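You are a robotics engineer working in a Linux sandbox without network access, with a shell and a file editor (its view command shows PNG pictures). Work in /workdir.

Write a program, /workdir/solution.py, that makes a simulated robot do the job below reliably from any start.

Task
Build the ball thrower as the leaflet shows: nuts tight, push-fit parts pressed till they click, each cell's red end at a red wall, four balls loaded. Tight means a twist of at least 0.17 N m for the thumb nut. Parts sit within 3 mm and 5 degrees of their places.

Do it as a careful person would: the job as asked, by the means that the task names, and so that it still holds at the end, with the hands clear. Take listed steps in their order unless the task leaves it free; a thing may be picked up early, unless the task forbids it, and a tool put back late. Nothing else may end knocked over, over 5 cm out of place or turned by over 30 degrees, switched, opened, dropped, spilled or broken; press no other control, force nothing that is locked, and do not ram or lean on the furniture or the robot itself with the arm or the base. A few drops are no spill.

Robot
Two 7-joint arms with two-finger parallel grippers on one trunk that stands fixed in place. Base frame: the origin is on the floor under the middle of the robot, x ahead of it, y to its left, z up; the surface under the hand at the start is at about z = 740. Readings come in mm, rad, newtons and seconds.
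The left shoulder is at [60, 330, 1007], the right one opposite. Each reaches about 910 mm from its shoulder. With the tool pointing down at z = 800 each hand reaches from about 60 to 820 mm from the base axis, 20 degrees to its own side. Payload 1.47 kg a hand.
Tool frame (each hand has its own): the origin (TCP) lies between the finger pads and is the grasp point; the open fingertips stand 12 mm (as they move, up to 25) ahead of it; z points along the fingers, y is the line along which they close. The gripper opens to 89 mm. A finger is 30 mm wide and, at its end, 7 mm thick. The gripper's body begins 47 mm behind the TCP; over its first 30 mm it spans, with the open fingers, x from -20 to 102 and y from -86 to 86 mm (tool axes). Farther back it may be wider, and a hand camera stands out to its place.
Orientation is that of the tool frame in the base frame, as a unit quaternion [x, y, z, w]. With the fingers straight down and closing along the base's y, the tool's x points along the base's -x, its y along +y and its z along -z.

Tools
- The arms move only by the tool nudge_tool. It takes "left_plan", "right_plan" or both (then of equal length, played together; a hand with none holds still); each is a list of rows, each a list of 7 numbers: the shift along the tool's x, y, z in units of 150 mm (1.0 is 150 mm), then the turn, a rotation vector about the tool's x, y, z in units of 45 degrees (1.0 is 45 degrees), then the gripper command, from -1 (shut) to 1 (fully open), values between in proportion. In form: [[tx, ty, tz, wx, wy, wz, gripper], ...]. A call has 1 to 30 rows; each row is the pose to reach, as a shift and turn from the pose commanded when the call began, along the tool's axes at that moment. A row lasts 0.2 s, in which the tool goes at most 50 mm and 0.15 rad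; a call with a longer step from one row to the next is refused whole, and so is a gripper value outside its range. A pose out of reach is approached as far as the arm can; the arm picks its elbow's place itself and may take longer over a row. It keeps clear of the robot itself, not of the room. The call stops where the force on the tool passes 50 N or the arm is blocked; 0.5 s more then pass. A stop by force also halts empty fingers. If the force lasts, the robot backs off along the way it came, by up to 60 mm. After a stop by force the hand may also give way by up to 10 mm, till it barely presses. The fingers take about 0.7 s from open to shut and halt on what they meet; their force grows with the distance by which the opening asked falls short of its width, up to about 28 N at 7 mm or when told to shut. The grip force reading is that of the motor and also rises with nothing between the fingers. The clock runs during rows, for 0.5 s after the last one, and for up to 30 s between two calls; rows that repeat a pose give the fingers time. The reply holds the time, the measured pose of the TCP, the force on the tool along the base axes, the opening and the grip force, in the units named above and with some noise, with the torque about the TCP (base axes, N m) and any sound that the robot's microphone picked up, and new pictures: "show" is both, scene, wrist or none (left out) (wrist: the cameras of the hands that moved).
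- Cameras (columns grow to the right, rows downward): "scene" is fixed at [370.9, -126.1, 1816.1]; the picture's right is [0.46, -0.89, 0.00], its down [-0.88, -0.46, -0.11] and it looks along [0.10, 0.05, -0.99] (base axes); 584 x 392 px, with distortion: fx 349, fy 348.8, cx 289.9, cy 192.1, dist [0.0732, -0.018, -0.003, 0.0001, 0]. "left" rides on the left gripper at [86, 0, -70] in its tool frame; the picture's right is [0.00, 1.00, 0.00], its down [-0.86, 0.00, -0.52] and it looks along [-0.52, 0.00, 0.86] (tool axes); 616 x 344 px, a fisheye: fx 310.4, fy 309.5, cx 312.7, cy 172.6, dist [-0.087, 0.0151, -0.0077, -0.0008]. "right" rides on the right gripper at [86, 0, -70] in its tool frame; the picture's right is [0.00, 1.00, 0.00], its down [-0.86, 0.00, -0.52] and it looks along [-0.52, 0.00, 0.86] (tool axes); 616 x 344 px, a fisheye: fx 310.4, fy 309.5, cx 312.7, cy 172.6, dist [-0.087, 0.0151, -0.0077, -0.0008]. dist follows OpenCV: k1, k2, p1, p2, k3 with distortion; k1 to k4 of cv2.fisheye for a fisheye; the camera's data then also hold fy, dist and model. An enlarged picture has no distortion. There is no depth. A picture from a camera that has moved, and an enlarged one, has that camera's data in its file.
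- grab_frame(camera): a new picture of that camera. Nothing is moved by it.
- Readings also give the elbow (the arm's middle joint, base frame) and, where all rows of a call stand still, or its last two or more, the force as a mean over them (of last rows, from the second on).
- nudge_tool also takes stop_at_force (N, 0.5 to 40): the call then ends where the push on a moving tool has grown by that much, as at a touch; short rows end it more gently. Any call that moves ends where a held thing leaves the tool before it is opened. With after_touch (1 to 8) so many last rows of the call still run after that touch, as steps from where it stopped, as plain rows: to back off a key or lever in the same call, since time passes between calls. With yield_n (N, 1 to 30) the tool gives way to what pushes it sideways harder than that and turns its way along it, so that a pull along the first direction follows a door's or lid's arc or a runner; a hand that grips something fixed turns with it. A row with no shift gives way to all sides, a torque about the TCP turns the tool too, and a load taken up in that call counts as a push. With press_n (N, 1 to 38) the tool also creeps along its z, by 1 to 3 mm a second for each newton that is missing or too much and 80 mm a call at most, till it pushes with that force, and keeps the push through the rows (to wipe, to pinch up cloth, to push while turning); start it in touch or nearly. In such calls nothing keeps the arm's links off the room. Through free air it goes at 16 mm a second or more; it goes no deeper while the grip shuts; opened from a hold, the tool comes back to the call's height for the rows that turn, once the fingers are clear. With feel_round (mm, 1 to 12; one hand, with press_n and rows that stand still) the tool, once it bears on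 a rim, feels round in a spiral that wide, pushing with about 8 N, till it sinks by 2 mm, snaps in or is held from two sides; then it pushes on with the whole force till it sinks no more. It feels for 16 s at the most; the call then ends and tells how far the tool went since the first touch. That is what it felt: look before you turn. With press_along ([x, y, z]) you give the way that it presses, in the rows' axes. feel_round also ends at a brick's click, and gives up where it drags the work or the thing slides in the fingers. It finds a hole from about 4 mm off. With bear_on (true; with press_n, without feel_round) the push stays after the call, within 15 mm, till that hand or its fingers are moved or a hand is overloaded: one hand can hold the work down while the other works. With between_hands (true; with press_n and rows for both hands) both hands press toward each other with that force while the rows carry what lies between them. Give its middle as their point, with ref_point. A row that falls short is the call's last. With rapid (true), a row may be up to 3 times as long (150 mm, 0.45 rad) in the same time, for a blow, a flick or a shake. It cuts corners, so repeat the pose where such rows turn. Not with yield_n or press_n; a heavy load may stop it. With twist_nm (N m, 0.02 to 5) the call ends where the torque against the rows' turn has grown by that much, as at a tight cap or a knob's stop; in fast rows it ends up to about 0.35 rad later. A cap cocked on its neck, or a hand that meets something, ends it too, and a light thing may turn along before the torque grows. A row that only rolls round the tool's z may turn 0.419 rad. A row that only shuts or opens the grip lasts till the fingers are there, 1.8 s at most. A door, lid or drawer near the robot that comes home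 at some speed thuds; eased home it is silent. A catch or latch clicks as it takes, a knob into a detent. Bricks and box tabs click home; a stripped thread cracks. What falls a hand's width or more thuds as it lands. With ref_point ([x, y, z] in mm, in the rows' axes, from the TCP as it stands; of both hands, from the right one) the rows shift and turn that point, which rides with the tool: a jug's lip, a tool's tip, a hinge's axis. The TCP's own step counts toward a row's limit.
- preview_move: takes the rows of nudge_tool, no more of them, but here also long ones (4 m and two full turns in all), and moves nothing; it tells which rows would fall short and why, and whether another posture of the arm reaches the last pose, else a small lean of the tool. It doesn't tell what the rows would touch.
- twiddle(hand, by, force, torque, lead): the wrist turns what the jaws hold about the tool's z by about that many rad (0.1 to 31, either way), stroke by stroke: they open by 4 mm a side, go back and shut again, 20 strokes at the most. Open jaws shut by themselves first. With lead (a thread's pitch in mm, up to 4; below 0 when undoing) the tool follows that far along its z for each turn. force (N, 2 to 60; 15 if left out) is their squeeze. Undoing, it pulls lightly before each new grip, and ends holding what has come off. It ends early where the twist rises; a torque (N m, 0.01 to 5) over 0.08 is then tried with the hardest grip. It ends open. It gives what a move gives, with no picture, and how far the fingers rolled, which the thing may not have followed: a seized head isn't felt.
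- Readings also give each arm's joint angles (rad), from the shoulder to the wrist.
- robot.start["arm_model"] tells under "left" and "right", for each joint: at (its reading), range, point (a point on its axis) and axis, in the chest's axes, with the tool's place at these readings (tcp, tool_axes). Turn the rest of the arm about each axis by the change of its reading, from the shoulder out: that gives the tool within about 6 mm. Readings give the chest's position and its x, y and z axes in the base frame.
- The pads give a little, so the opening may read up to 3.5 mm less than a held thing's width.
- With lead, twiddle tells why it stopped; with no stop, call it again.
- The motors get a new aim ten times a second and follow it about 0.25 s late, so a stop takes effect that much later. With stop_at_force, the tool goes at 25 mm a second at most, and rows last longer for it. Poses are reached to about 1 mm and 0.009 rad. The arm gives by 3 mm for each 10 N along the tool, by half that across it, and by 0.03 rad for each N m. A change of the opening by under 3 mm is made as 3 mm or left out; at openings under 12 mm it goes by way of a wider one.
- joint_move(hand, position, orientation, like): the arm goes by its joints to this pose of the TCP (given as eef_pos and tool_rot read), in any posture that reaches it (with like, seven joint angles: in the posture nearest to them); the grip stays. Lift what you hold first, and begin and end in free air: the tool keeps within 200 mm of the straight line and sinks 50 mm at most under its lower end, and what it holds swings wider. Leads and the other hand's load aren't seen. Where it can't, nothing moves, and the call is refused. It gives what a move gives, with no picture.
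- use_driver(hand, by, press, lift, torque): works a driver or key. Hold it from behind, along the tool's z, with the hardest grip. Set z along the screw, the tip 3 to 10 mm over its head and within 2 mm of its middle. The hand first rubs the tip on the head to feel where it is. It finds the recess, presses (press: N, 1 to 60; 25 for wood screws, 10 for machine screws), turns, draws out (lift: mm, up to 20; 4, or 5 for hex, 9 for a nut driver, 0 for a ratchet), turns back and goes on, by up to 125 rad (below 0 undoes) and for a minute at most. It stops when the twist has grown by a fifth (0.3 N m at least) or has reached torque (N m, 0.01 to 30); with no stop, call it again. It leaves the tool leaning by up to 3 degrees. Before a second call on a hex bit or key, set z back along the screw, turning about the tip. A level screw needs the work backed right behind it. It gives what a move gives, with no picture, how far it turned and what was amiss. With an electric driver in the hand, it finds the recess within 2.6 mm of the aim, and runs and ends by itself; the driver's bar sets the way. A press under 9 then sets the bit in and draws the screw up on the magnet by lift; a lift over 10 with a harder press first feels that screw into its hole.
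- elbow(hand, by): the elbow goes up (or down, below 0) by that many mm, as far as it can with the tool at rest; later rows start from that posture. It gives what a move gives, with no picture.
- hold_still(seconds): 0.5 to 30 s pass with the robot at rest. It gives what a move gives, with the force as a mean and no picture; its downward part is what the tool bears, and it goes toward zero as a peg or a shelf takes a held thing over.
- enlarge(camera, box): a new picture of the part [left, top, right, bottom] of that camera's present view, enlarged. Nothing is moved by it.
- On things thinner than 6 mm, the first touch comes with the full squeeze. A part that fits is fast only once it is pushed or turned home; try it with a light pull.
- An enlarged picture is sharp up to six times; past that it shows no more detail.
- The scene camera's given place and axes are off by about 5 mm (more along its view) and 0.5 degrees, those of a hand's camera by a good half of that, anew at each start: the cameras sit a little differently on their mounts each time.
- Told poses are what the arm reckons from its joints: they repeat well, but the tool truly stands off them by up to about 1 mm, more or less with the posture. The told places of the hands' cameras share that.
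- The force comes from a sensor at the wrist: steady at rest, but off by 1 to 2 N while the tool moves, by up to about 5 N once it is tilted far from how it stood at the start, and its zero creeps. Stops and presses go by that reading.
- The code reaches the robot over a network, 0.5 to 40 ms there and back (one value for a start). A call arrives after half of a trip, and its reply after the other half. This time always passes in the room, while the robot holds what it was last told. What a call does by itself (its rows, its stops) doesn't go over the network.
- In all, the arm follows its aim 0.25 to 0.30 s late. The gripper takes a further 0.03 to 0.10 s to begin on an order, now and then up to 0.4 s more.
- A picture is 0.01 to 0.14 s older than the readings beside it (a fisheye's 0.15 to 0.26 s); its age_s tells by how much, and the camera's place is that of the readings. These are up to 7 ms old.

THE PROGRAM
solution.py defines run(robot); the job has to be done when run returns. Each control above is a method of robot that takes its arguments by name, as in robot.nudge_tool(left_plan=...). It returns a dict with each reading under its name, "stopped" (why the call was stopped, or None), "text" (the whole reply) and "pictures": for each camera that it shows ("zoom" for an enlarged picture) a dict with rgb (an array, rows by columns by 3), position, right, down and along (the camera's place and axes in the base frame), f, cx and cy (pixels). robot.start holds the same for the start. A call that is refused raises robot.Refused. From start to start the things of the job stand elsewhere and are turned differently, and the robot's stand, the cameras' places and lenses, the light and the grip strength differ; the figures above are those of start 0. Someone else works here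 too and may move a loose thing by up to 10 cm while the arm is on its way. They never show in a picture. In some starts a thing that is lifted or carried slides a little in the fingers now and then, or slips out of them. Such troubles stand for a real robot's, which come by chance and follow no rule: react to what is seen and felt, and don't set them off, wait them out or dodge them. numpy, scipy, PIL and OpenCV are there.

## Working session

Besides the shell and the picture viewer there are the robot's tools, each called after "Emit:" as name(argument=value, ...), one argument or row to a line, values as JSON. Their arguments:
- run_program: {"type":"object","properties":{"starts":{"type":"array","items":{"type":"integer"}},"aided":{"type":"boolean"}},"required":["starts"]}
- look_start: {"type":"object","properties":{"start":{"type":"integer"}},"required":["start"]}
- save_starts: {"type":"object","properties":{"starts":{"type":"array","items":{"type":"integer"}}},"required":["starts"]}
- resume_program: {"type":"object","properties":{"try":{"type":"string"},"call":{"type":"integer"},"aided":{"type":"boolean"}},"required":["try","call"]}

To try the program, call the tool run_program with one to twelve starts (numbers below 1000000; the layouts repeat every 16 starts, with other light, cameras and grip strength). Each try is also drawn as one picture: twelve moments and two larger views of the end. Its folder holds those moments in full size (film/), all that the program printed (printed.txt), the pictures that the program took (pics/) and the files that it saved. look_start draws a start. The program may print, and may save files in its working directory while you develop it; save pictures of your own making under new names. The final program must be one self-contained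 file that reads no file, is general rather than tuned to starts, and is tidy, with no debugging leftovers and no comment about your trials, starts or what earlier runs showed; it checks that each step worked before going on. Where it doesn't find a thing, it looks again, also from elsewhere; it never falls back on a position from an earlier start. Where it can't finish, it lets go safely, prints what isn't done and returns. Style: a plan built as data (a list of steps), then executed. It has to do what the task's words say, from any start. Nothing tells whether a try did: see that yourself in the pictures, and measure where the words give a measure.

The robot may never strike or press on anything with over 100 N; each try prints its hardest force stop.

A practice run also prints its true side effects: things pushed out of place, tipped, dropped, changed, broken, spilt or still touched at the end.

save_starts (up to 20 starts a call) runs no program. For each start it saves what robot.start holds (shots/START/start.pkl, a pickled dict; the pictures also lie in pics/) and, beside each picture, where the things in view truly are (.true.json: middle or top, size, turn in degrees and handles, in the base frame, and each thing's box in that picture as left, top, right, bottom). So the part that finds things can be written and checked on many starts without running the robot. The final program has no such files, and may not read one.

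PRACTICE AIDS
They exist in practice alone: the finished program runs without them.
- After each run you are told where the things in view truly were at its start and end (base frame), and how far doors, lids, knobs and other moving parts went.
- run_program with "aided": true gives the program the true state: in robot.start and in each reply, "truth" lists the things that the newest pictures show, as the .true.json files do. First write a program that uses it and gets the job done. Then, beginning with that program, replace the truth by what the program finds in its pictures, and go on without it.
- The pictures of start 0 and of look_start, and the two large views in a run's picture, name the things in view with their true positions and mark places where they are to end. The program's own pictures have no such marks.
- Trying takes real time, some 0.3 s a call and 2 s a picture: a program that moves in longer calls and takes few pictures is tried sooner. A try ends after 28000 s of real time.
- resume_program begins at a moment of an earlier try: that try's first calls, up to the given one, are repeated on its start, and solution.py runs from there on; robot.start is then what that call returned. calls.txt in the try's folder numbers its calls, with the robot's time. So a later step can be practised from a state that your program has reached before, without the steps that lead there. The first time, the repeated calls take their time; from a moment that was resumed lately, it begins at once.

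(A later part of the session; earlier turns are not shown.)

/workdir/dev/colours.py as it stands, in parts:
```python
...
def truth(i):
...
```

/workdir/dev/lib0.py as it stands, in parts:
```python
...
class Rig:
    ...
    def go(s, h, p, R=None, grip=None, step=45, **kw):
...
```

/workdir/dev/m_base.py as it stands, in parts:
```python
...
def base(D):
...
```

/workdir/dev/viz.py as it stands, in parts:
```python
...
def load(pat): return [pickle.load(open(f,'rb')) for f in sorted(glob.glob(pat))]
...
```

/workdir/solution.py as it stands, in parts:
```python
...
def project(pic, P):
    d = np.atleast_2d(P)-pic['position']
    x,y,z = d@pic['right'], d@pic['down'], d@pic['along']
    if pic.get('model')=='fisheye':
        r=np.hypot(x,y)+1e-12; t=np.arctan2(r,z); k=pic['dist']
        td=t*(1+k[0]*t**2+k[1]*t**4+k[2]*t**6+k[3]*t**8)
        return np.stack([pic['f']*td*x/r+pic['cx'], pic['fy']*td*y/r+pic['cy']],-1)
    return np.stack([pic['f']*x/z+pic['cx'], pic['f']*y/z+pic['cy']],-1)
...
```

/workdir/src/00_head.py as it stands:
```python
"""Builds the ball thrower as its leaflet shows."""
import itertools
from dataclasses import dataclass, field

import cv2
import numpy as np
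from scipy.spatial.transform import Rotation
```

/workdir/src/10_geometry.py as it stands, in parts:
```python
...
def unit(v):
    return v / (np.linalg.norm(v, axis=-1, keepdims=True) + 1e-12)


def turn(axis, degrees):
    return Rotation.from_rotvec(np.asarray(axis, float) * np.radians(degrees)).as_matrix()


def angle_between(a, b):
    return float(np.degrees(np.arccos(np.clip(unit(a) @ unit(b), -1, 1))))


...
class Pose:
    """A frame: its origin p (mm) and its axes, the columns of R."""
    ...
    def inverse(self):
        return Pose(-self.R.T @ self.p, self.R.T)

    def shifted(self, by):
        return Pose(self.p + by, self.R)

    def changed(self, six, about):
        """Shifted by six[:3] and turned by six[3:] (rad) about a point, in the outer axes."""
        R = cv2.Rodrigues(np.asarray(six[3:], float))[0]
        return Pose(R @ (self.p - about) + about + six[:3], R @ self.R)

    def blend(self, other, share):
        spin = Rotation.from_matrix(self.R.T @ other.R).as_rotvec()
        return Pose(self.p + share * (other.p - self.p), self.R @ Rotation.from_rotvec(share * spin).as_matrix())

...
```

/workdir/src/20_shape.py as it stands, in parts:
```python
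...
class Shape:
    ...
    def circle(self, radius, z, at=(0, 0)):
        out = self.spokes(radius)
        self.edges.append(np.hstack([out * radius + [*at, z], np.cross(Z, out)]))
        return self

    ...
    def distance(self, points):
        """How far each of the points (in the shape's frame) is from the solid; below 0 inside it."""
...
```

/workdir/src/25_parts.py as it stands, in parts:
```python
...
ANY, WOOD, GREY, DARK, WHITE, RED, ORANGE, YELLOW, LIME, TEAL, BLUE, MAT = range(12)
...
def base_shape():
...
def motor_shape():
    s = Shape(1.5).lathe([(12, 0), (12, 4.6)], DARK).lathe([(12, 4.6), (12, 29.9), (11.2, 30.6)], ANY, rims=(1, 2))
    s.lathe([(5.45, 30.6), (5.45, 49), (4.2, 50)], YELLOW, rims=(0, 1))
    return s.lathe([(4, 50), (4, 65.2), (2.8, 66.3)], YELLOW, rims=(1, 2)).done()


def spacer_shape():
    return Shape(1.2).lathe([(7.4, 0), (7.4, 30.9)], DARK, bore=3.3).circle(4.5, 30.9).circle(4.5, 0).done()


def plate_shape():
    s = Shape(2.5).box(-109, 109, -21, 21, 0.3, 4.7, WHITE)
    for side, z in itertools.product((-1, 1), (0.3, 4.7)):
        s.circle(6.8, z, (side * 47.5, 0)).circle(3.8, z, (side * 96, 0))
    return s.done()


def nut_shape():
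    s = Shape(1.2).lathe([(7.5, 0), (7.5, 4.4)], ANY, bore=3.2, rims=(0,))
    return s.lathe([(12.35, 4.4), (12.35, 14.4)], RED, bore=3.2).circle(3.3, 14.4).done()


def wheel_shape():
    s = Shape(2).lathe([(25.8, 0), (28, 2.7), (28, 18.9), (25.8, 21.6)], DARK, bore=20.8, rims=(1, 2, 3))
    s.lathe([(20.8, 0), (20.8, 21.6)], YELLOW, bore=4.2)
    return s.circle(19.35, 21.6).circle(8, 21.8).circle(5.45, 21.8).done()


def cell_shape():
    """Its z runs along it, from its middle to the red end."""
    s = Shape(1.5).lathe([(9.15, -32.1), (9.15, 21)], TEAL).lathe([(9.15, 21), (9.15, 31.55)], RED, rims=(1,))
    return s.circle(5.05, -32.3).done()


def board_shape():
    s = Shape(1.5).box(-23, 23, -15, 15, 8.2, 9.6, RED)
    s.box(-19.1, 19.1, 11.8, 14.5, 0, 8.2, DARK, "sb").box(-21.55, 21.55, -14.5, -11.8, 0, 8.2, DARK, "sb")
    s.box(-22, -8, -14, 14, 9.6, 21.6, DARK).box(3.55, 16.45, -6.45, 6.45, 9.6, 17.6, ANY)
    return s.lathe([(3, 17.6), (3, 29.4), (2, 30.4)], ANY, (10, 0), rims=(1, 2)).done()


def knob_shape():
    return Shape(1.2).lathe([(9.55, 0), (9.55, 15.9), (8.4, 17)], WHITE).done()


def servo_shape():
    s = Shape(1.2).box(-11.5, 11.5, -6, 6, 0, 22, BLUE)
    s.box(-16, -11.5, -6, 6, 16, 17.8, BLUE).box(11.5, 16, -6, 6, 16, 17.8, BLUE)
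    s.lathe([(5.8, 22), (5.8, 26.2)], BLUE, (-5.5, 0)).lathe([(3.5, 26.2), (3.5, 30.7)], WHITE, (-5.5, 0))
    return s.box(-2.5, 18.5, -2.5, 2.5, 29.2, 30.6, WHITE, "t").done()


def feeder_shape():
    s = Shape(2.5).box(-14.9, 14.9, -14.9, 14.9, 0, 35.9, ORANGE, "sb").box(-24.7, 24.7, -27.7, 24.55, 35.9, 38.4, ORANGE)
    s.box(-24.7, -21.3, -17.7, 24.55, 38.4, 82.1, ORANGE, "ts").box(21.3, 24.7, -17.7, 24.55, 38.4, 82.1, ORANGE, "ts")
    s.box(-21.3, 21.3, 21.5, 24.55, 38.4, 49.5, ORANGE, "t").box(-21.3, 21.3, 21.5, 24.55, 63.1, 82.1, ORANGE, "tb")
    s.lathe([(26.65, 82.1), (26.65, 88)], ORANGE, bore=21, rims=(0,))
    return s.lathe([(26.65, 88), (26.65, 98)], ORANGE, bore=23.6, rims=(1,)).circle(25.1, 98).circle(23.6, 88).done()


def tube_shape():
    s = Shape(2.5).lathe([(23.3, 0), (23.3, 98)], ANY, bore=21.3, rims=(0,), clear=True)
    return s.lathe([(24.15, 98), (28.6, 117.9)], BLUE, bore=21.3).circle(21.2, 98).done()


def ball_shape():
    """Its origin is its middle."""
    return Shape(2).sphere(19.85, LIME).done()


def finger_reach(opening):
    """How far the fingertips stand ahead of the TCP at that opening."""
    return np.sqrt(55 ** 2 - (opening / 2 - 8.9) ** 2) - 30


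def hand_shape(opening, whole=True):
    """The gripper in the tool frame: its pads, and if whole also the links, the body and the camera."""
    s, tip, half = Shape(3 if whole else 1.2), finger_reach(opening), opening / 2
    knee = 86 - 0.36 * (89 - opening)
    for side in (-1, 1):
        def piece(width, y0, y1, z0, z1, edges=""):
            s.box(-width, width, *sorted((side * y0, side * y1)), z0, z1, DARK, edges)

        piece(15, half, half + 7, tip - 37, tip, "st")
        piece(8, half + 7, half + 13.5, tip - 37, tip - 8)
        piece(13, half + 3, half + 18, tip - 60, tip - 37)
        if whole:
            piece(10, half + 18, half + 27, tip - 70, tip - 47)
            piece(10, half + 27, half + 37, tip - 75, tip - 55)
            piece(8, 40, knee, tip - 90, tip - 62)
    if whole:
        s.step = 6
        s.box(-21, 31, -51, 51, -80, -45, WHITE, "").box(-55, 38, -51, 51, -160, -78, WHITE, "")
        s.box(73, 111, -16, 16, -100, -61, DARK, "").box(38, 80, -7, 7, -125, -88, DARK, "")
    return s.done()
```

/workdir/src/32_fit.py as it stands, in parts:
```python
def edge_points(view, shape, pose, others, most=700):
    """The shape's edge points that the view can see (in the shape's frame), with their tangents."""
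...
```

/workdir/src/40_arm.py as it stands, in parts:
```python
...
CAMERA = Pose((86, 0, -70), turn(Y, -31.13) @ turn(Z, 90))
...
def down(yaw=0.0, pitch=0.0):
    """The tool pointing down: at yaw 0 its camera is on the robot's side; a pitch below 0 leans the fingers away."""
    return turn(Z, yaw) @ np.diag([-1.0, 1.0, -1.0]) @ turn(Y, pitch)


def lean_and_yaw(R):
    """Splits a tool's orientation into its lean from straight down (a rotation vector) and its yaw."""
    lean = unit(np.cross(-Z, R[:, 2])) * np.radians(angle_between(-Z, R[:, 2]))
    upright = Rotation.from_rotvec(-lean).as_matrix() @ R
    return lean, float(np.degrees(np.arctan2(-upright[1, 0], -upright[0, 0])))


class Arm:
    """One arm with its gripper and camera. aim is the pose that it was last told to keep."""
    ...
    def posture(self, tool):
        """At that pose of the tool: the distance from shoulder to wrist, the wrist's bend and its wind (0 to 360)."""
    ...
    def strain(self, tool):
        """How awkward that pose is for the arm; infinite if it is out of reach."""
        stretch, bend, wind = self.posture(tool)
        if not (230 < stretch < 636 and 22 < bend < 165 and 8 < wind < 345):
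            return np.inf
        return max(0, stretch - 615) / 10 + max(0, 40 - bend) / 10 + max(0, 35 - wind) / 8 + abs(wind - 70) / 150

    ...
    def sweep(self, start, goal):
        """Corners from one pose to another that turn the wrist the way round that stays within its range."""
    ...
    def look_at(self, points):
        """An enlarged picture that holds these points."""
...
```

```bash
cd /workdir && cat > src/27_kinds.py <<'E'
@dataclass(eq=False)
class Kind:
    """A kind of part. The pads close along its y, width apart, on the point grip; their tips pass it by one of depths."""
    name: str
    shape: Shape
    colour: int
    width: float = 0
    grip: tuple = (0, 0, 0)
    depths: tuple = (0,)
    period: float = 0     # the turn about its z after which it looks the same; 0 if it is round


BASE = Kind("base", base_shape(), WOOD, period=360)
MOTOR = Kind("motor", motor_shape(), YELLOW, 24, (0, 0, 22), (8, 5, 2))
SPACER = Kind("spacer", spacer_shape(), DARK, 14.8, (0, 0, 22), (10, 5))
PLATE = Kind("clamp plate", plate_shape(), WHITE, 42, (0, 0, 2.5), (7, 4), 180)
NUT = Kind("thumb nut", nut_shape(), RED, 24.7, (0, 0, 9.4), (6, 3, 1))
WHEEL = Kind("flywheel", wheel_shape(), YELLOW, 56, (0, 0, 10.8), (7.5, 4, 1))
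CELL = Kind("cell", cell_shape(), TEAL, 18.3, (0, 0, 0), (6, 3, 1))
BOARD = Kind("control board", board_shape(), RED, 30, (0, 0, 9), (2,), 360)
KNOB = Kind("knob", knob_shape(), WHITE, 19.1, (0, 0, 11), (6, 3))
SERVO = Kind("servo", servo_shape(), BLUE, 12, (-2, 0, 21), (3.5, 1), 360)
FEEDER = Kind("feeder", feeder_shape(), ORANGE, 53.3, (0, 0, 90), (10, 6), 360)
TUBE = Kind("tube", tube_shape(), BLUE, 57.2, (0, 0, 116), (14, 10))
BALL = Kind("ball", ball_shape(), LIME, 39.7, (0, 0, 0), (8, 5))


E
cat > src/50_bench.py <<'E'
# ---------------------------------------------------------------- what is on the bench

@dataclass(eq=False)
class Thing:
    kind: Kind
    pose: Pose
    fitted: bool = False     # whether it is in its place on the base

    @property
    def solid(self):
        return self.kind.shape, self.pose

    @property
    def middle(self):
        return self.pose(self.kind.shape.middle)

    @property
    def corners(self):
        return self.pose(list(itertools.product(*zip(self.kind.shape.low, self.kind.shape.high))))


def clearance(points, solids, enough=8.0):
    """The least distance from the points to the solids."""
    least = enough
    for shape, pose in solids:
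        local = pose.inverse()(points)
        near = local[((local > shape.low - least) & (local < shape.high + least)).all(1)]
        if len(near):
            least = min(least, shape.distance(near).min())
    return least


def spun(pose, degrees):
    return pose * Pose(R=turn(Z, degrees))


E
sed -i 's/^def hand_shape(opening, whole=True):/@functools.lru_cache(maxsize=None)\ndef hand_shape(opening, whole=True):/' src/25_parts.py
sed -i 's/^import itertools/import functools\nimport itertools/' src/00_head.py
cat > src/60_work.py <<'E'
# ---------------------------------------------------------------- the work

@dataclass
class Grasp:
    """hold: the tool's pose in the part's frame; the spins turn a round part's frame where it lies and where it goes."""
    cost: float
    arm: Arm = None
    hold: Pose = None
    pick_spin: float = 0
    place_spin: float = 0


class Builder:
    def __init__(self, robot):
        readings = dict(robot.start)
        self.arms = [Arm(robot, side, readings) for side in ("left", "right")]
        self.things, self.base, self.level = [], None, 740.0

    def solids(self, *but):
        return [thing.solid for thing in self.things if thing not in but]

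    # ---- moving about

    def park(self, arm):
        goal = Pose(arm.shoulder + [290, -60 if arm.sign > 0 else 0, -10], down(45 * arm.sign))
        if arm.aim.gap(goal)[0] > 10:
            self.travel(arm, goal, alone=False)

    def travel(self, arm, goal, load=None, alone=True, rest=2):
        """Up, across and down to the goal. load: a held part's shape and its pose in the tool's frame."""
        if alone:
            self.park(self.arms[arm.sign > 0])
        start, body = arm.aim, hand_shape(round(arm.opening)).points[::5]
        if load:
            body = np.vstack([body, load[1](load[0].points[::7])])
        way = [start, *arm.sweep(start, goal)]
        way = [a.blend(b, share) for a, b in zip(way, way[1:]) for share in np.linspace(0, 1, 8)]
        height = min(start.p[2], goal.p[2])
        for thing in self.things:
            low, high = thing.corners.min(0), thing.corners.max(0)
            for pose in way:
                points = pose(body)
                over = ((points[:, :2] > low[:2] - 30) & (points[:, :2] < high[:2] + 30)).all(1)
                if over.any():
                    height = max(height, high[2] + 20 + pose.p[2] - points[over, 2].min())
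        first, last = (pose.shifted(Z * max(0, height - pose.p[2])) for pose in (start, goal))
        rise = [first, first] if first.p[2] > start.p[2] + 1 else []
        fall = [last, goal] if last.p[2] > goal.p[2] + 1 else []
        arm.go(*rise, *arm.sweep(first, last), *fall, rest=rest)

    # ---- choosing a grasp

    def crowding(self, tool, openings, solids):
        """How tight the room is for the hand on its way down to that pose; infinite if it would touch something."""
        points = np.vstack([tool(hand_shape(round(opening)).points) for opening in openings])
        room = min(points[:, 2].min() - self.level + 3, 8)
        points = points[points[:, 2] < self.level + 250]
        room = clearance(np.vstack([points, points[::3] + 20 * Z, points[::3] + 45 * Z]), solids, room)
        return np.inf if room < 0.6 else 3 / room - 3 / 8

    def best_spin(self, arm, kind, pose, hold, rise, openings, solids, budget):
        """The cheapest way for the arm to hold a part at that pose: its cost, and the spin of the part's frame."""
        ranked = []
        for spin in np.arange(0, 360, kind.period or 15):
            tool = spun(pose, spin) * hold
            lean = angle_between(tool.R[:, 2], -Z)
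            if lean < 56 and abs(tool.R[2, 1]) < 0.2:
                strain = max(arm.strain(tool), arm.strain(tool.shifted(rise * Z)))
                ranked.append((strain + lean / 15 + 5 * abs(tool.R[2, 1]), spin, tool))
        best = (budget, None)
        for cost, spin, tool in sorted(ranked, key=lambda option: option[0]):
            if cost < best[0]:
                best = min(best, (cost + self.crowding(tool, openings, solids), spin), key=lambda option: option[0])
        return best if best[1] is not None else (np.inf, 0)

    def choose_grasp(self, part, seat, entry, arms):
        kind, best = part.kind, Grasp(np.inf)
        options = []
        for flip, pitch in itertools.product((0, 180) if kind.period == 360 else (0,), range(-180, 180, 10)):
            R = down(flip, pitch)
            lean = angle_between(seat.R @ R[:, 2], -Z)
            for (rank, depth), aside in itertools.product(enumerate(kind.depths), (0, -5, 5)):
                hold = Pose(kind.grip + R @ [aside, 0, depth - finger_reach(kind.width)], R)
                options.append((0.8 * rank + abs(aside) / 8, lean, hold))
        solids = self.solids(part)
        for cost, lean, hold in sorted(options, key=lambda option: option[0] + option[1] / 7.5):
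            for arm in arms:
                if lean > 56 or cost + lean / 15 > best.cost:
                    continue
                place, place_spin = self.best_spin(arm, kind, seat, hold, entry + 15, (kind.width, kind.width + 7),
                                                   solids, best.cost - cost)
                if place < np.inf:
                    pick, pick_spin = self.best_spin(arm, kind, part.pose, hold, 70, (kind.width, kind.width + 14),
                                                     solids, best.cost - cost - place)
                    if pick < np.inf:
                        best = Grasp(cost + place + pick, arm, hold, pick_spin, place_spin)
        return best


E
cd dev && cat > t5.py <<'E'
from colours import *
import time
np.set_printoptions(precision=1,suppress=True,linewidth=200)
K=dict(base=BASE,motor=MOTOR,spacer=SPACER,plate=PLATE,nut=NUT,wheel=WHEEL,cell=CELL,board=BOARD,knob=KNOB,servo=SERVO,feeder=FEEDER,tube=TUBE,ball=BALL)
P=lambda x,y,z,R=np.eye(3):Pose((x,y,z),R)
SEATS=[(MOTOR,P(47.5,-50,18),11),(MOTOR,P(-47.5,-50,18),11),(SPACER,P(96,-50,18),47),(SPACER,P(-96,-50,18),47),(PLATE,P(0,-50,48.7),36),(NUT,P(96,-50,54),11),(NUT,P(-96,-50,54),11),
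(WHEEL,P(-47.5,-50,68),16),(WHEEL,P(47.5,-50,68),16),(CELL,P(-78,16,28.7,turn(Y,90)),17),(CELL,P(-78,56,28.7,turn(Y,90)),17),(BOARD,P(78,38,18),6),(KNOB,P(88,38,36.5),12),(SERVO,P(0,61.5,35.5),16),(FEEDER,P(0,6,18),9),(TUBE,P(0,6,106),10)]+[(BALL,P(0,6,238),5)]*4
class R: pass
for i in map(int,sys.argv[1:]):
    r=R(); r.start=pickle.load(open(f'/workdir/shots/{i}/start.pkl','rb')); b=Builder(r); b.level=748
    b.things=[Thing(K[n],p) for n,p in truth(i)]; b.base=b.things[0]
    for kind,seat,entry in SEATS:
        part=next(t for t in b.things if t.kind is kind and not t.fitted); t0=time.time(); S=b.base.pose*seat
        g=b.choose_grasp(part,S,entry,b.arms)
        if g.arm:
            a,c=spun(part.pose,g.pick_spin)*g.hold,spun(S,g.place_spin)*g.hold
            f=lambda p:'yaw %4.0f lean %2.0f (%3.0f %3.0f %3.0f)'%(lean_and_yaw(p.R)[1],angle_between(p.R[:,2],-Z),*g.arm.posture(p))
            print(i,kind.name.ljust(14),g.arm.side.ljust(5),'%.1f'%g.cost,f(a),f(c),g.hold.inverse()(kind.grip),'%.1fs'%(time.time()-t0))
        else: print(i,kind.name,'NONE','%.1fs'%(time.time()-t0))
        part.pose=S; part.fitted=True
        if kind is BALL: b.things.remove(part)
E
python3 t5.py 0 4 8 13
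```

```text
0 motor          right 1.0 yaw  -28 lean  0 (566  53  73) yaw  -43 lean  0 (395  37  73) [ 0.   0.  16.9] 1.1s
0 motor          right 0.8 yaw  -28 lean  0 (609  61  77) yaw  -28 lean  0 (446  41  68) [ 0.   0.  16.9] 0.9s
0 spacer         right 0.8 yaw  -28 lean  0 (521  47  77) yaw  -43 lean  0 (374  36  68) [ 0.  0. 15.] 0.5s
0 spacer         right 0.3 yaw  -13 lean  0 (562  53  66) yaw  -28 lean  0 (477  44  72) [ 0.  0. 15.] 0.2s
0 clamp plate    right 1.5 yaw -178 lean  0 (432  37 191) yaw  -88 lean  0 (420  41 123) [ 0.   0.  16.7] 0.2s
0 thumb nut      right 1.1 yaw  -13 lean  0 (616  62  69) yaw  -43 lean  0 (378  40  68) [ 0.   0.  18.9] 1.0s
0 thumb nut      left  1.7 yaw   62 lean  0 (315  28  66) yaw   32 lean  0 (421  43  67) [ 0.   0.  18.9] 2.2s
0 flywheel       right 0.2 yaw  -73 lean  0 (542  48  77) yaw  -43 lean  0 (451  46  83) [ 0.   0.  14.1] 0.1s
0 flywheel       right 0.1 yaw  -73 lean  0 (545  49  69) yaw  -43 lean  0 (400  43  73) [ 0.   0.  14.1] 0.1s
0 cell           right 3.9 yaw  -88 lean 10 (389  34 101) yaw  -88 lean 10 (546  59 134) [ 0.  0. 22.] 1.8s
0 cell           right 2.2 yaw  -88 lean  0 (336  29  82) yaw  -88 lean  0 (549  52 124) [ 0.  0. 19.] 0.5s
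0 control board  right 3.0 yaw  -88 lean  0 (402  34  92) yaw  -88 lean  0 (461  42 111) [ 0.   0.  22.7] 1.0s
0 knob           right 0.6 yaw  -73 lean  0 (464  40  77) yaw  -88 lean  0 (459  44 110) [ 0.  0. 19.] 0.3s
0 servo          right 2.5 yaw  -88 lean  0 (334  32  94) yaw  -88 lean  0 (518  51 117) [ 0.   0.  23.9] 0.8s
0 feeder         left  0.7 yaw   92 lean  0 (502  52 112) yaw   92 lean  0 (530  57 131) [ 0.   0.  12.1] 0.1s
0 tube           left  1.4 yaw   32 lean 10 (589  60  64) yaw   17 lean 10 (537  64  63) [0.  0.  7.4] 0.3s
0 ball           left  0.2 yaw   62 lean  0 (471  41  75) yaw   32 lean  0 (572  77  71) [ 0.   0.  15.9] 0.0s
0 ball           left  0.1 yaw   62 lean  0 (538  49  73) yaw   32 lean  0 (572  77  71) [ 0.   0.  15.9] 0.0s
0 ball           left  0.2 yaw   62 lean  0 (457  40  68) yaw   32 lean  0 (572  77  71) [ 0.   0.  15.9] 0.0s
0 ball           left  0.1 yaw   62 lean  0 (526  47  67) yaw   32 lean  0 (572  77  71) [ 0.   0.  15.9] 0.0s
4 motor          right 0.9 yaw  -26 lean  0 (609  61  63) yaw  -56 lean  0 (466  43  77) [ 0.   0.  16.9] 0.8s
4 motor          left  0.8 yaw   34 lean  0 (500  45  53) yaw   34 lean  0 (550  53  71) [ 0.   0.  16.9] 0.8s
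4 spacer         right 0.3 yaw  -26 lean  0 (556  52  67) yaw  -56 lean  0 (454  42  72) [ 0.  0. 15.] 0.1s
4 spacer         right 0.3 yaw  -26 lean  0 (590  57  70) yaw  -41 lean  0 (524  49  75) [ 0.  0. 15.] 0.2s
4 clamp plate    right 1.0 yaw -176 lean  0 (527  47 183) yaw  -86 lean  0 (483  46 112) [ 0.   0.  16.7] 0.1s
4 thumb nut      right 2.7 yaw    4 lean 10 (604  52  51) yaw  -56 lean 10 (445  43  85) [ 0.   0.  21.9] 3.8s
4 thumb nut      left  1.1 yaw   64 lean  0 (406  34  72) yaw   34 lean  0 (522  52  67) [ 0.   0.  18.9] 0.9s
4 flywheel       right 2.2 yaw -146 lean 10 (610  51 141) yaw  -56 lean 10 (511  54  75) [ 0.   0.  14.1] 1.5s
4 flywheel       right 2.6 yaw -176 lean 10 (614  50 168) yaw  -56 lean 10 (483  53  66) [ 0.   0.  14.1] 1.6s
4 cell           right 3.1 yaw  -86 lean 10 (497  42  91) yaw  -86 lean 10 (595  65 123) [ 0.  0. 22.] 1.2s
4 cell           right 1.2 yaw  -86 lean  0 (451  38  76) yaw  -86 lean  0 (609  62 115) [ 0.  0. 19.] 0.1s
4 control board  right 2.3 yaw  -86 lean  0 (508  45  85) yaw  -86 lean  0 (543  51 102) [ 0.   0.  22.7] 0.4s
4 knob           right 0.5 yaw  -71 lean  0 (570  53  71) yaw  -86 lean  0 (542  53 101) [ 0.  0. 19.] 0.1s
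4 servo          right 1.6 yaw  -86 lean  0 (438  39  86) yaw  -86 lean  0 (589  61 108) [ 0.   0.  23.9] 0.2s
4 feeder         left  1.9 yaw   94 lean 10 (582  58 106) yaw   94 lean 10 (602  61 124) [ 0.   0.  12.1] 0.3s
4 tube           left  4.3 yaw    4 lean 30 (605  39  46) yaw   19 lean 30 (587  61  76) [0.  0.  7.4] 1.4s
4 ball           left  3.6 yaw   64 lean 10 (578  58  69) yaw  139 lean 10 (619  73 175) [-0.   0.  15.9] 1.1s
4 ball           left  3.9 yaw   34 lean 20 (578  42  66) yaw    4 lean 20 (596  63  50) [ 0.   0.  18.9] 1.2s
4 ball           left  3.7 yaw   64 lean 10 (564  57  63) yaw  139 lean 10 (619  73 175) [-0.   0.  15.9] 1.1s
4 ball           left  3.8 yaw   94 lean 10 (610  60  92) yaw  139 lean 10 (619  73 175) [-0.   0.  15.9] 1.2s
8 motor          left  0.8 yaw   43 lean  0 (490  44  49) yaw   43 lean  0 (496  46  72) [ 0.   0.  16.9] 0.9s
8 motor          left  0.9 yaw   88 lean  0 (489  43  88) yaw   43 lean  0 (460  43  63) [ 0.   0.  16.9] 0.5s
8 spacer         left  0.6 yaw   58 lean  0 (426  37  64) yaw   43 lean  0 (519  49  76) [ 0.  0. 15.] 0.2s
8 spacer         left  0.6 yaw   73 lean  0 (425  37  73) yaw   58 lean  0 (447  41  73) [ 0.  0. 15.] 0.1s
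8 clamp plate    right 1.3 yaw  178 lean  0 (563  52 206) yaw  -92 lean  0 (591  61 133) [ 0.   0.  16.7] 0.2s
8 thumb nut      left  0.9 yaw   73 lean  0 (435  37  66) yaw   43 lean  0 (522  52  76) [ 0.   0.  18.9] 0.6s
8 thumb nut      left  0.7 yaw   88 lean  0 (448  38  75) yaw   58 lean  0 (451  45  73) [ 0.   0.  18.9] 0.2s
8 flywheel       right 2.4 yaw  -17 lean 10 (611  51  37) yaw   13 lean 10 (588  53  36) [ 0.   0.  14.1] 1.4s
8 flywheel       right 1.9 yaw  -47 lean 10 (603  53  63) yaw  -47 lean 10 (561  58  94) [ 0.   0.  14.1] 1.0s
8 cell           left  10.0 yaw  -92 lean 30 (623  45 289) yaw  -92 lean 30 (506  51 246) [ 5.  0. 22.] 3.1s
8 cell           right 9.9 yaw  -92 lean 40 (429  51  47) yaw  -92 lean 40 (627  47  97) [-5.  0. 24.] 2.6s
8 control board  right 2.6 yaw  -92 lean  0 (512  45 109) yaw  -92 lean  0 (612  63 123) [ 0.   0.  22.7] 0.6s
8 knob           right 0.7 yaw  -47 lean  0 (571  53  63) yaw  -92 lean  0 (608  64 122) [ 0.  0. 19.] 0.4s
8 servo          left  1.8 yaw   88 lean  0 (602  60 132) yaw   88 lean  0 (582  60 108) [ 0.   0.  23.9] 0.3s
8 feeder         left  0.4 yaw   88 lean  0 (575  61  93) yaw   88 lean  0 (537  58 110) [ 0.   0.  12.1] 0.0s
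8 tube           left  2.8 yaw   28 lean 20 (601  51  52) yaw   28 lean 20 (514  55  65) [0.  0.  7.4] 0.8s
8 ball           left  0.2 yaw   73 lean  0 (569  54  71) yaw   43 lean  0 (579  78  65) [ 0.   0.  15.9] 0.0s
8 ball           left  1.9 yaw   43 lean 10 (606  52  49) yaw   43 lean 10 (560  71  72) [ 0.   0.  15.9] 0.3s
8 ball           left  0.2 yaw   73 lean  0 (578  55  65) yaw   43 lean  0 (579  78  65) [ 0.   0.  15.9] 0.0s
8 ball           left  2.0 yaw   43 lean 10 (611  53  42) yaw   43 lean 10 (560  71  72) [ 0.   0.  15.9] 0.3s
13 motor          left  0.8 yaw   41 lean  0 (547  51  53) yaw   41 lean  0 (563  55  73) [ 0.   0.  16.9] 0.9s
13 motor          left  0.9 yaw   86 lean  0 (542  50  92) yaw   41 lean  0 (524  50  65) [ 0.   0.  16.9] 1.0s
13 spacer         left  0.3 yaw   56 lean  0 (483  43  69) yaw   41 lean  0 (588  59  77) [ 0.  0. 15.] 0.2s
13 spacer         left  0.3 yaw   56 lean  0 (477  42  63) yaw   56 lean  0 (509  48  76) [ 0.  0. 15.] 0.1s
13 clamp plate    right 1.3 yaw  176 lean  0 (569  53 201) yaw  -94 lean  0 (581  59 128) [ 0.   0.  16.7] 0.2s
13 thumb nut      left  0.5 yaw   71 lean  0 (482  41  72) yaw   41 lean  0 (590  62  77) [ 0.   0.  18.9] 0.2s
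13 thumb nut      left  0.5 yaw   71 lean  0 (489  42  66) yaw   56 lean  0 (512  51  76) [ 0.   0.  18.9] 0.1s
13 flywheel       right 3.3 yaw -169 lean 10 (618  51 177) yaw  -64 lean 10 (606  65  93) [ 0.   0.  14.1] 2.5s
13 flywheel       right 2.2 yaw  -34 lean 10 (613  52  41) yaw  -49 lean 10 (549  56  89) [ 0.   0.  14.1] 1.5s
13 cell NONE 2.8s
13 cell           right 9.8 yaw  -94 lean 40 (459  55  47) yaw  -94 lean 40 (627  50  93) [-5.  0. 24.] 2.0s
13 control board  right 2.5 yaw  -94 lean  0 (524  47 104) yaw  -94 lean  0 (611  63 118) [ 0.   0.  22.7] 0.4s
13 knob           right 0.6 yaw  -64 lean  0 (584  56  73) yaw  -94 lean  0 (607  64 118) [ 0.  0. 19.] 0.1s
13 servo          left  8.3 yaw   86 lean 20 (618  51 117) yaw   86 lean 20 (620  63  96) [-5.   0.  23.9] 1.5s
13 feeder         left  6.2 yaw   86 lean 30 (625  74  77) yaw   86 lean 30 (562  56  85) [ 0.  -0.  12.1] 1.5s
13 tube           left  5.1 yaw  146 lean 30 (608  35 150) yaw   86 lean 30 (584  68  93) [0.  0.  7.4] 1.4s
13 ball           left  1.9 yaw   56 lean 10 (599  54  69) yaw   11 lean 10 (602  72  41) [ 0.   0.  15.9] 0.2s
13 ball           left  4.4 yaw   26 lean 20 (617  44  43) yaw   26 lean 20 (584  66  64) [ 0.   0.  18.9] 1.3s
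13 ball           left  2.0 yaw   56 lean 10 (598  53  63) yaw   11 lean 10 (602  72  41) [ 0.   0.  15.9] 0.2s
13 ball           left  4.4 yaw   26 lean 20 (615  42  36) yaw   26 lean 20 (584  66  64) [ 0.   0.  18.9] 1.3s
```

```bash
cd /workdir && python3 - <<'E'
import re
p='src/40_arm.py'; s=open(p).read()
s=s.replace("22 < bend < 165","14 < bend < 165").replace("return max(0, stretch - 615) / 10 + max(0, 40 - bend) / 10 +","return stretch / 300 + max(0, stretch - 620) / 10 + max(0, 25 - bend) / 10 +")
open(p,'w').write(s)
p='src/00_head.py'; s=open(p).read()
s=s.replace("from scipy.spatial","from scipy.optimize import least_squares\nfrom scipy.spatial")
open(p,'w').write(s)
E
cat >> src/60_work.py <<'E'
    # ---- seeing

    def fingers(self, arm):
        return hand_shape(round(arm.width), False), arm.pose

    def calibrate(self, arm):
        """Looks at the base from four sides, and works out how the camera truly sits on the hand."""
        spot = self.base.pose((-50 * arm.sign, -40, 170))
        azimuth = np.degrees(np.arctan2(*(spot - arm.shoulder)[1::-1]))
        sights = []
        for wind, pitch in ((40, -20), (130, 0), (220, -20), (130, 0)):
            tool = Pose(spot, down(azimuth + arm.sign * wind, pitch))
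            if len(sights) == 3:
                tool = Pose(spot, down(azimuth + arm.sign * 40, 15))
            while arm.posture(tool)[0] > 620:
                tool = tool.shifted(10 * unit((arm.shoulder - spot) * [1, 1, 0]))
            self.travel(arm, tool)
            view = arm.look_at(self.base.corners)
            pose, support = fit(view, BASE.shape, self.base.pose, (5, 5, 5, 0.7, 0.7, 1.5), [self.fingers(arm)], 7)
            if support > 0.3:
                sights.append((view.told, view.camera.inverse() * pose))
        marks = np.array([(70, 0, 20), (-70, 0, 20), (0, 50, 20), (0, -50, 20)])

        def unknowns(state):
            return Pose().changed(state[:6], np.zeros(3)), Pose(state[6:9], turn(Z, state[9]))

        def misses(state):
            mount, base = unknowns(state)
            seen = [(told * mount * pose)(marks) - base(marks) for told, pose in sights]
            return np.r_[np.ravel(seen) / 0.7, state[:3] / 2.5, state[3:6] / 0.005]

        arm.mount, self.base.pose = unknowns(least_squares(misses, np.r_[np.zeros(6), self.base.pose.p, self.base.pose.heading]).x)
        self.level = self.base.pose.p[2]
        print(arm.side, len(sights), 'mount', (CAMERA * arm.mount).p - CAMERA.p, np.degrees(Rotation.from_matrix(arm.mount.R).as_rotvec()), 'base', self.base.pose.p, self.base.pose.heading)
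        for told, pose in sights:
            p = told * arm.mount * pose
            print('   ', p.p - self.base.pose.p, np.degrees(Rotation.from_matrix(p.R @ self.base.pose.R.T).as_rotvec()))


E
cat > dev/x_common.py <<'E'
import pickle, time
np.set_printoptions(precision=2, suppress=True, linewidth=200)
LAY=[(BASE,0,0,0,0),(PLATE,170,35.5,10,90),(MOTOR,-170,5.5,0,0),(MOTOR,-230,5.5,0,0),(SPACER,-170,-59,0,0),(SPACER,-225,-59,0,0),(NUT,-289,-54,0,0),(NUT,-349,-54,0,0),
(WHEEL,245,155.5,0,0),(WHEEL,335,155.5,0,0),(CELL,330,0.4,9.2,0),(CELL,330,-54.6,9.2,0),(BOARD,255,15.3,0,0),(KNOB,255,77.3,0,0),(SERVO,245,-54.6,0,0),(FEEDER,-175.3,84.5,0,0),(TUBE,-86.4,164,0,0)]+[(BALL,x,y,20,0) for x in(-250,-320) for y in (85,155)]
def lay_out(b,O):
    b.things=[Thing(k,O*Pose((x,y,z),turn(Z,a)@(turn(Y,90) if k is CELL else np.eye(3)))) for k,x,y,z,a in LAY]; b.base=b.things[0]; b.level=O.p[2]
def rel(a,b):
    return np.r_[b.inverse()(a.p),np.degrees(Rotation.from_matrix(b.R.T@a.R).as_rotvec())]
_call=Arm.call
def _logged(self,name,**a):
    r=_call(self,name,**a)
    if name not in('grab_frame','enlarge'):
        extra={k:v for k,v in a.items() if not k.endswith('_plan')}
        lines=[l for l in r['text'].split('\n') if not l.startswith(('left_','right_','time_s','chest'))]
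        if extra or r['stopped'] or VERBOSE or any('ound' in l for l in lines): print(f"   [{r['time_s']:.1f}] {name} {extra} pos {self.pose.p} F {self.force} M {np.array(r[self.side+'_moment'])} w {self.width} g {r[self.side+'_grasp_force']} |",' / '.join(lines)[:400])
    return r
Arm.call=_logged
VERBOSE=False
def overlay(name,v,things,occ=()):
    im=(255*(v.rgb/255.)**0.65).astype(np.uint8).copy()
    for (sh,po),col in zip(things,[(0,255,255),(255,0,255),(255,255,0)]*9):
        P,T=edge_points(v,sh,po,[t for t in things if t[1] is not po]+list(occ),3000)
        for q in v.project(po(P)): cv2.circle(im,tuple((q*16).astype(int)),13,col,-1,cv2.LINE_AA,4)
    cv2.imwrite(name+'.png',im[::-1,::-1,::-1]); v.smooth={}
    pickle.dump(dict(view={k:(x if not isinstance(x,Pose) else (x.p,x.R)) for k,x in v.__dict__.items()},poses=[(p.p,p.R) for _,p in things],occ=[(p.p,p.R) for _,p in occ]),open(name+'.pk','wb'))
E
cat > dev/x1.py <<'E'
def run(robot):
    global VERBOSE
    VERBOSE=True
    b=Builder(robot); lay_out(b,Pose((513.66,-47.26,748),turn(Z,-88.33)))
    for k in range(2):
        for arm in b.arms:
            t=time.time(); b.calibrate(arm); print('elbow',b.arms[0].readings['left_elbow'],time.time()-t)
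        b.base.pose=b.base.pose.shifted([1,0,0])
E
cat > build.sh <<'E'
#!/bin/bash
cd /workdir; cat src/[0-9]*.py "$@" | python3 -c "import sys; print(sys.stdin.read().rstrip())" > solution.py; python3 -c "import ast;ast.parse(open('solution.py').read())"; wc -l solution.py
E
chmod +x build.sh; ./build.sh dev/x_common.py dev/x1.py
```

```text
853 solution.py
```

Emit:
run_program(
  starts=[0],
)

```text
start 0: the program ran to its end; ended at 72 s after 40 calls; force stops 0; side effects: none; picture: runs/009_start0/film.png
truly, at the start (base frame, mm): thrower base middle [514.0, -47.0, 781.0], turned -88.0 degrees; clamp plate middle [554.0, -216.0, 760.0], turned 2.0 degrees; motor middle [514.0, 123.0, 781.0], turned -88.0 degrees; spacer middle [449.0, 121.0, 764.0], turned -88.0 degrees; motor middle [512.0, 183.0, 781.0], turned -88.0 degrees; spacer middle [447.0, 176.0, 764.0], turned -88.0 degrees; practice ball middle [589.0, 276.0, 768.0], turned -88.0 degrees; practice ball middle [591.0, 206.0, 768.0], turned -88.0 degrees; practice ball middle [659.0, 278.0, 768.0], turned -88.0 degrees; practice ball middle [661.0, 208.0, 768.0], turned -88.0 degrees; thumb nut middle [450.0, 242.0, 755.0], turned -88.0 degrees; flywheel middle [676.0, -287.0, 759.0], turned -88.0 degrees; lithium cell middle [469.0, -378.0, 757.0], turned -88.0 degrees; thumb nut middle [449.0, 302.0, 755.0], turned -88.0 degrees; flywheel middle [679.0, -377.0, 759.0], turned -88.0 degrees; lithium cell middle [524.0, -377.0, 757.0], turned -88.0 degrees
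truly, at the end (base frame, mm): thrower base middle [514.0, -47.0, 781.0], turned -88.0 degrees; clamp plate middle [554.0, -216.0, 760.0], turned 2.0 degrees; motor middle [514.0, 123.0, 781.0], turned -88.0 degrees; spacer middle [449.0, 121.0, 764.0], turned -88.0 degrees; motor middle [512.0, 183.0, 781.0], turned -88.0 degrees; spacer middle [447.0, 176.0, 764.0], turned -88.0 degrees; practice ball middle [589.0, 276.0, 768.0], turned -88.0 degrees; practice ball middle [591.0, 206.0, 768.0], turned -88.0 degrees; practice ball middle [659.0, 278.0, 768.0], turned -88.0 degrees; practice ball middle [661.0, 208.0, 768.0], turned -88.0 degrees; thumb nut middle [450.0, 242.0, 755.0], turned -88.0 degrees; flywheel middle [676.0, -287.0, 759.0], turned -88.0 degrees; lithium cell middle [469.0, -378.0, 757.0], turned -88.0 degrees; thumb nut middle [449.0, 302.0, 755.0], turned -88.0 degrees; flywheel middle [679.0, -377.0, 759.0], turned -88.0 degrees; lithium cell middle [524.0, -377.0, 757.0], turned -88.0 degrees
z of: [6.283, -2.094]
   [40.8] nudge_tool {} pos [474.6   1.4 918.2] F [0.1 0.4 0.1] M [-0.08 -0.01 -0.02] w 88.8 g 0.0 | left joints allow a turn about the tool's z of: [0.873, -5.236]
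   [44.3] nudge_tool {} pos [475.    1.5 918.6] F [0.  0.1 0.1] M [-0.03 -0.01  0.  ] w 88.8 g 0.1 | left joints allow a turn about the tool's z of: [2.269, -4.014]
   [47.8] nudge_tool {} pos [473.9   1.8 919.1] F [ 0.   0.2 -0.2] M [-0.02  0.03  0.01] w 88.8 g 0.0 | left joints allow a turn about the tool's z of: [3.665, -2.793]
   [52.6] nudge_tool {} pos [474.4   1.9 918.7] F [-0.2  0.4 -0.2] M [-0.05 -0.01  0.02] w 88.8 g 0.0 | left joints allow a turn about the tool's z of: [1.047, -5.411]
   [54.2] nudge_tool {} pos [473.8   1.6 919. ] F [0.3 0.5 0.1] M [-0.07  0.05  0.01] w 88.8 g 0.1 | left joints allow a turn about the tool's z of: [0.524, -6.109]
left 4 mount [ 0.27 -0.43 -4.45] [ 0.01  0.09 -0.14] base [513.62 -46.98 748.29] -88.37309376813917
    [ 0.16  0.14 -0.21] [-0.05  0.15 -0.03]
    [-0.2  -0.13  0.06] [-0.24  0.19 -0.03]
    [ 0.04  0.11 -0.13] [ 0.07 -0.29  0.03]
    [-0.15 -0.19  0.27] [0.01 0.37 0.03]
elbow [204.0, 250.1, 1254.9] 20.47879433631897
   [56.7] nudge_tool {} pos [350.7 270.8 996.1] F [ 0.1  0.2 -0.4] M [-0.03  0.01  0.01] w 88.8 g 0.1 | left joints allow a turn about the tool's z of: [2.269, -6.283]
   [59.0] nudge_tool {} pos [475.1 -97.8 918.3] F [-0.3 -0.6  0.1] M [ 0.07 -0.04  0.03] w 88.8 g 0.1 | right joints allow a turn about the tool's z of: [5.061, -1.047]
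   [62.5] nudge_tool {} pos [474.9 -97.6 918.9] F [ 0.1 -0.1 -0.1] M [0.01 0.01 0.  ] w 88.8 g 0.0 | right joints allow a turn about the tool's z of: [4.014, -2.094]
   [66.0] nudge_tool {} pos [475.1 -98.  918.5] F [ 0.   0.1 -0.1] M [-0.03  0.01  0.02] w 88.8 g 0.0 | right joints allow a turn about the tool's z of: [3.142, -3.491]
   [70.9] nudge_tool {} pos [474.8 -98.1 918.1] F [ 0.1 -0.1 -0.2] M [0.   0.02 0.  ] w 88.8 g 0.0 | right joints allow a turn about the tool's z of: [5.411, -0.873]
   [72.5] nudge_tool {} pos [475.1 -97.9 918.1] F [-0.3  0.   0. ] M [-0.02 -0.03  0.01] w 88.8 g 0.0 | right joints allow a turn about the tool's z of: [5.76, -0.349]
right 4 mount [-0.15  1.36 -0.51] [-0.15  0.19 -0.02] base [514.14 -46.98 749.85] -88.22065571837588
    [0.29 0.05 0.16] [ 0.08 -0.2  -0.13]
    [-0.39 -0.14  0.04] [-0.07  0.06  0.01]
    [ 0.41 -0.15 -0.07] [-0.08 -0.36  0.05]
    [-0.12  0.21 -0.12] [ 0.01 -0.    0.07]
elbow [-65.1, 361.0, 1274.9] 22.82691979408264
```

```bash
cd /workdir && grep -v nudge_tool runs/009_start0/printed.txt; tail -30 runs/009_start0/calls.txt | cut -c1-200; ls runs/009_start0/pics | head; cat runs/009_start0/pics/*zoom.json | head -c 900
```

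```text
left 4 mount [ 1.21 -0.26 -4.09] [-0.26  0.06  0.01] base [513.33 -47.07 747.95] -88.5149030895591
    [ 0.06  0.15 -0.11] [ 0.06 -0.13  0.01]
    [ 0.2  -0.09  0.51] [ 0.05  0.24 -0.05]
    [-0.24 -0.1  -0.18] [ 0.    0.01 -0.01]
    [-0.11  0.12 -0.23] [0.13 0.11 0.05]
elbow [186.0, 227.1, 1256.9] 22.038759469985962
right 4 mount [-0.22  2.02  0.54] [-0.09 -0.01  0.15] base [514.25 -47.45 748.82] -88.51725269386466
    [ 0.06 -0.1  -0.26] [ 0.03 -0.1  -0.08]
    [-0.13 -0.09  0.35] [0.03 0.12 0.04]
    [ 0.15  0.   -0.14] [-0.1  -0.38  0.1 ]
    [0.02 0.13 0.05] [-0.1   0.04 -0.06]
elbow [-51.8, 409.0, 1271.0] 22.586776733398438
left 4 mount [ 0.27 -0.43 -4.45] [ 0.01  0.09 -0.14] base [513.62 -46.98 748.29] -88.37309376813917
    [ 0.16  0.14 -0.21] [-0.05  0.15 -0.03]
    [-0.2  -0.13  0.06] [-0.24  0.19 -0.03]
    [ 0.04  0.11 -0.13] [ 0.07 -0.29  0.03]
    [-0.15 -0.19  0.27] [0.01 0.37 0.03]
elbow [204.0, 250.1, 1254.9] 20.47879433631897
right 4 mount [-0.15  1.36 -0.51] [-0.15  0.19 -0.02] base [514.14 -46.98 749.85] -88.22065571837588
    [0.29 0.05 0.16] [ 0.08 -0.2  -0.13]
    [-0.39 -0.14  0.04] [-0.07  0.06  0.01]
    [ 0.41 -0.15 -0.07] [-0.08 -0.36  0.05]
    [-0.12  0.21 -0.12] [ 0.01 -0.    0.07]
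elbow [-65.1, 361.0, 1274.9] 22.82691979408264
11 20.2 s nudge_tool
12 22.6 s nudge_tool
13 22.6 s enlarge
14 26.1 s nudge_tool
15 26.1 s enlarge
16 29.6 s nudge_tool
17 29.6 s enlarge
18 34.6 s nudge_tool
19 36.0 s nudge_tool
20 36.0 s enlarge
21 38.5 s nudge_tool
22 40.8 s nudge_tool
23 40.9 s enlarge
24 44.3 s nudge_tool
25 44.3 s enlarge
26 47.8 s nudge_tool
27 47.8 s enlarge
28 52.6 s nudge_tool
29 54.2 s nudge_tool
30 54.2 s enlarge
31 56.7 s nudge_tool
32 59.0 s nudge_tool
33 59.0 s enlarge
34 62.5 s nudge_tool
35 62.5 s enlarge
36 66.0 s nudge_tool
37 66.0 s enlarge
38 70.9 s nudge_tool
39 72.5 s nudge_tool
40 72.5 s enlarge
000_left.json
000_left.png
000_right.json
000_right.png
000_scene.json
000_scene.png
003_zoom.json
003_zoom.png
006_zoom.json
006_zoom.png
{"position": [367.1, -1.1, 955.5], "right": [-0.0251, 0.9997, -0.004], "down": [0.6307, 0.0189, 0.7758], "along": [0.7756, 0.0169, -0.6309], "f": 299.8, "cx": 453.1, "cy": 439.5, "age_s": 0.189}{"position": [474.6, -85.1, 988.6], "right": [-0.9997, -0.025, -0.004], "down": [-0.0234, 0.8545, 0.5189], "along": [-0.0095, 0.5188, -0.8548], "f": 528.3, "cx": 462.6, "cy": 466.1, "age_s": 0.191}{"position": [576.9, 4.0, 955.3], "right": [0.0228, -0.9997, 0.0041], "down": [-0.6291, -0.0111, 0.7772], "along": [-0.7769, -0.0204, -0.6292], "f": 219.9, "cx": 144.3, "cy": 471.3, "age_s": 0.163}{"position": [406.3, -0.2, 1008.5], "right": [-0.0231, 0.9997, -0.0014], "down": [0.9597, 0.0226, 0.2803], "along": [0.2803, 0.0051, -0.9599], "f": 440.2, "cx": 443.1, "cy": 214.0, "age_s": 0.192}{"position": [370.8, -79.2, 953.3], "right": [0.1852, 0.9827, -0.0036], "down": [0.6156, -0.1133, 0.7798], "along": 
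```

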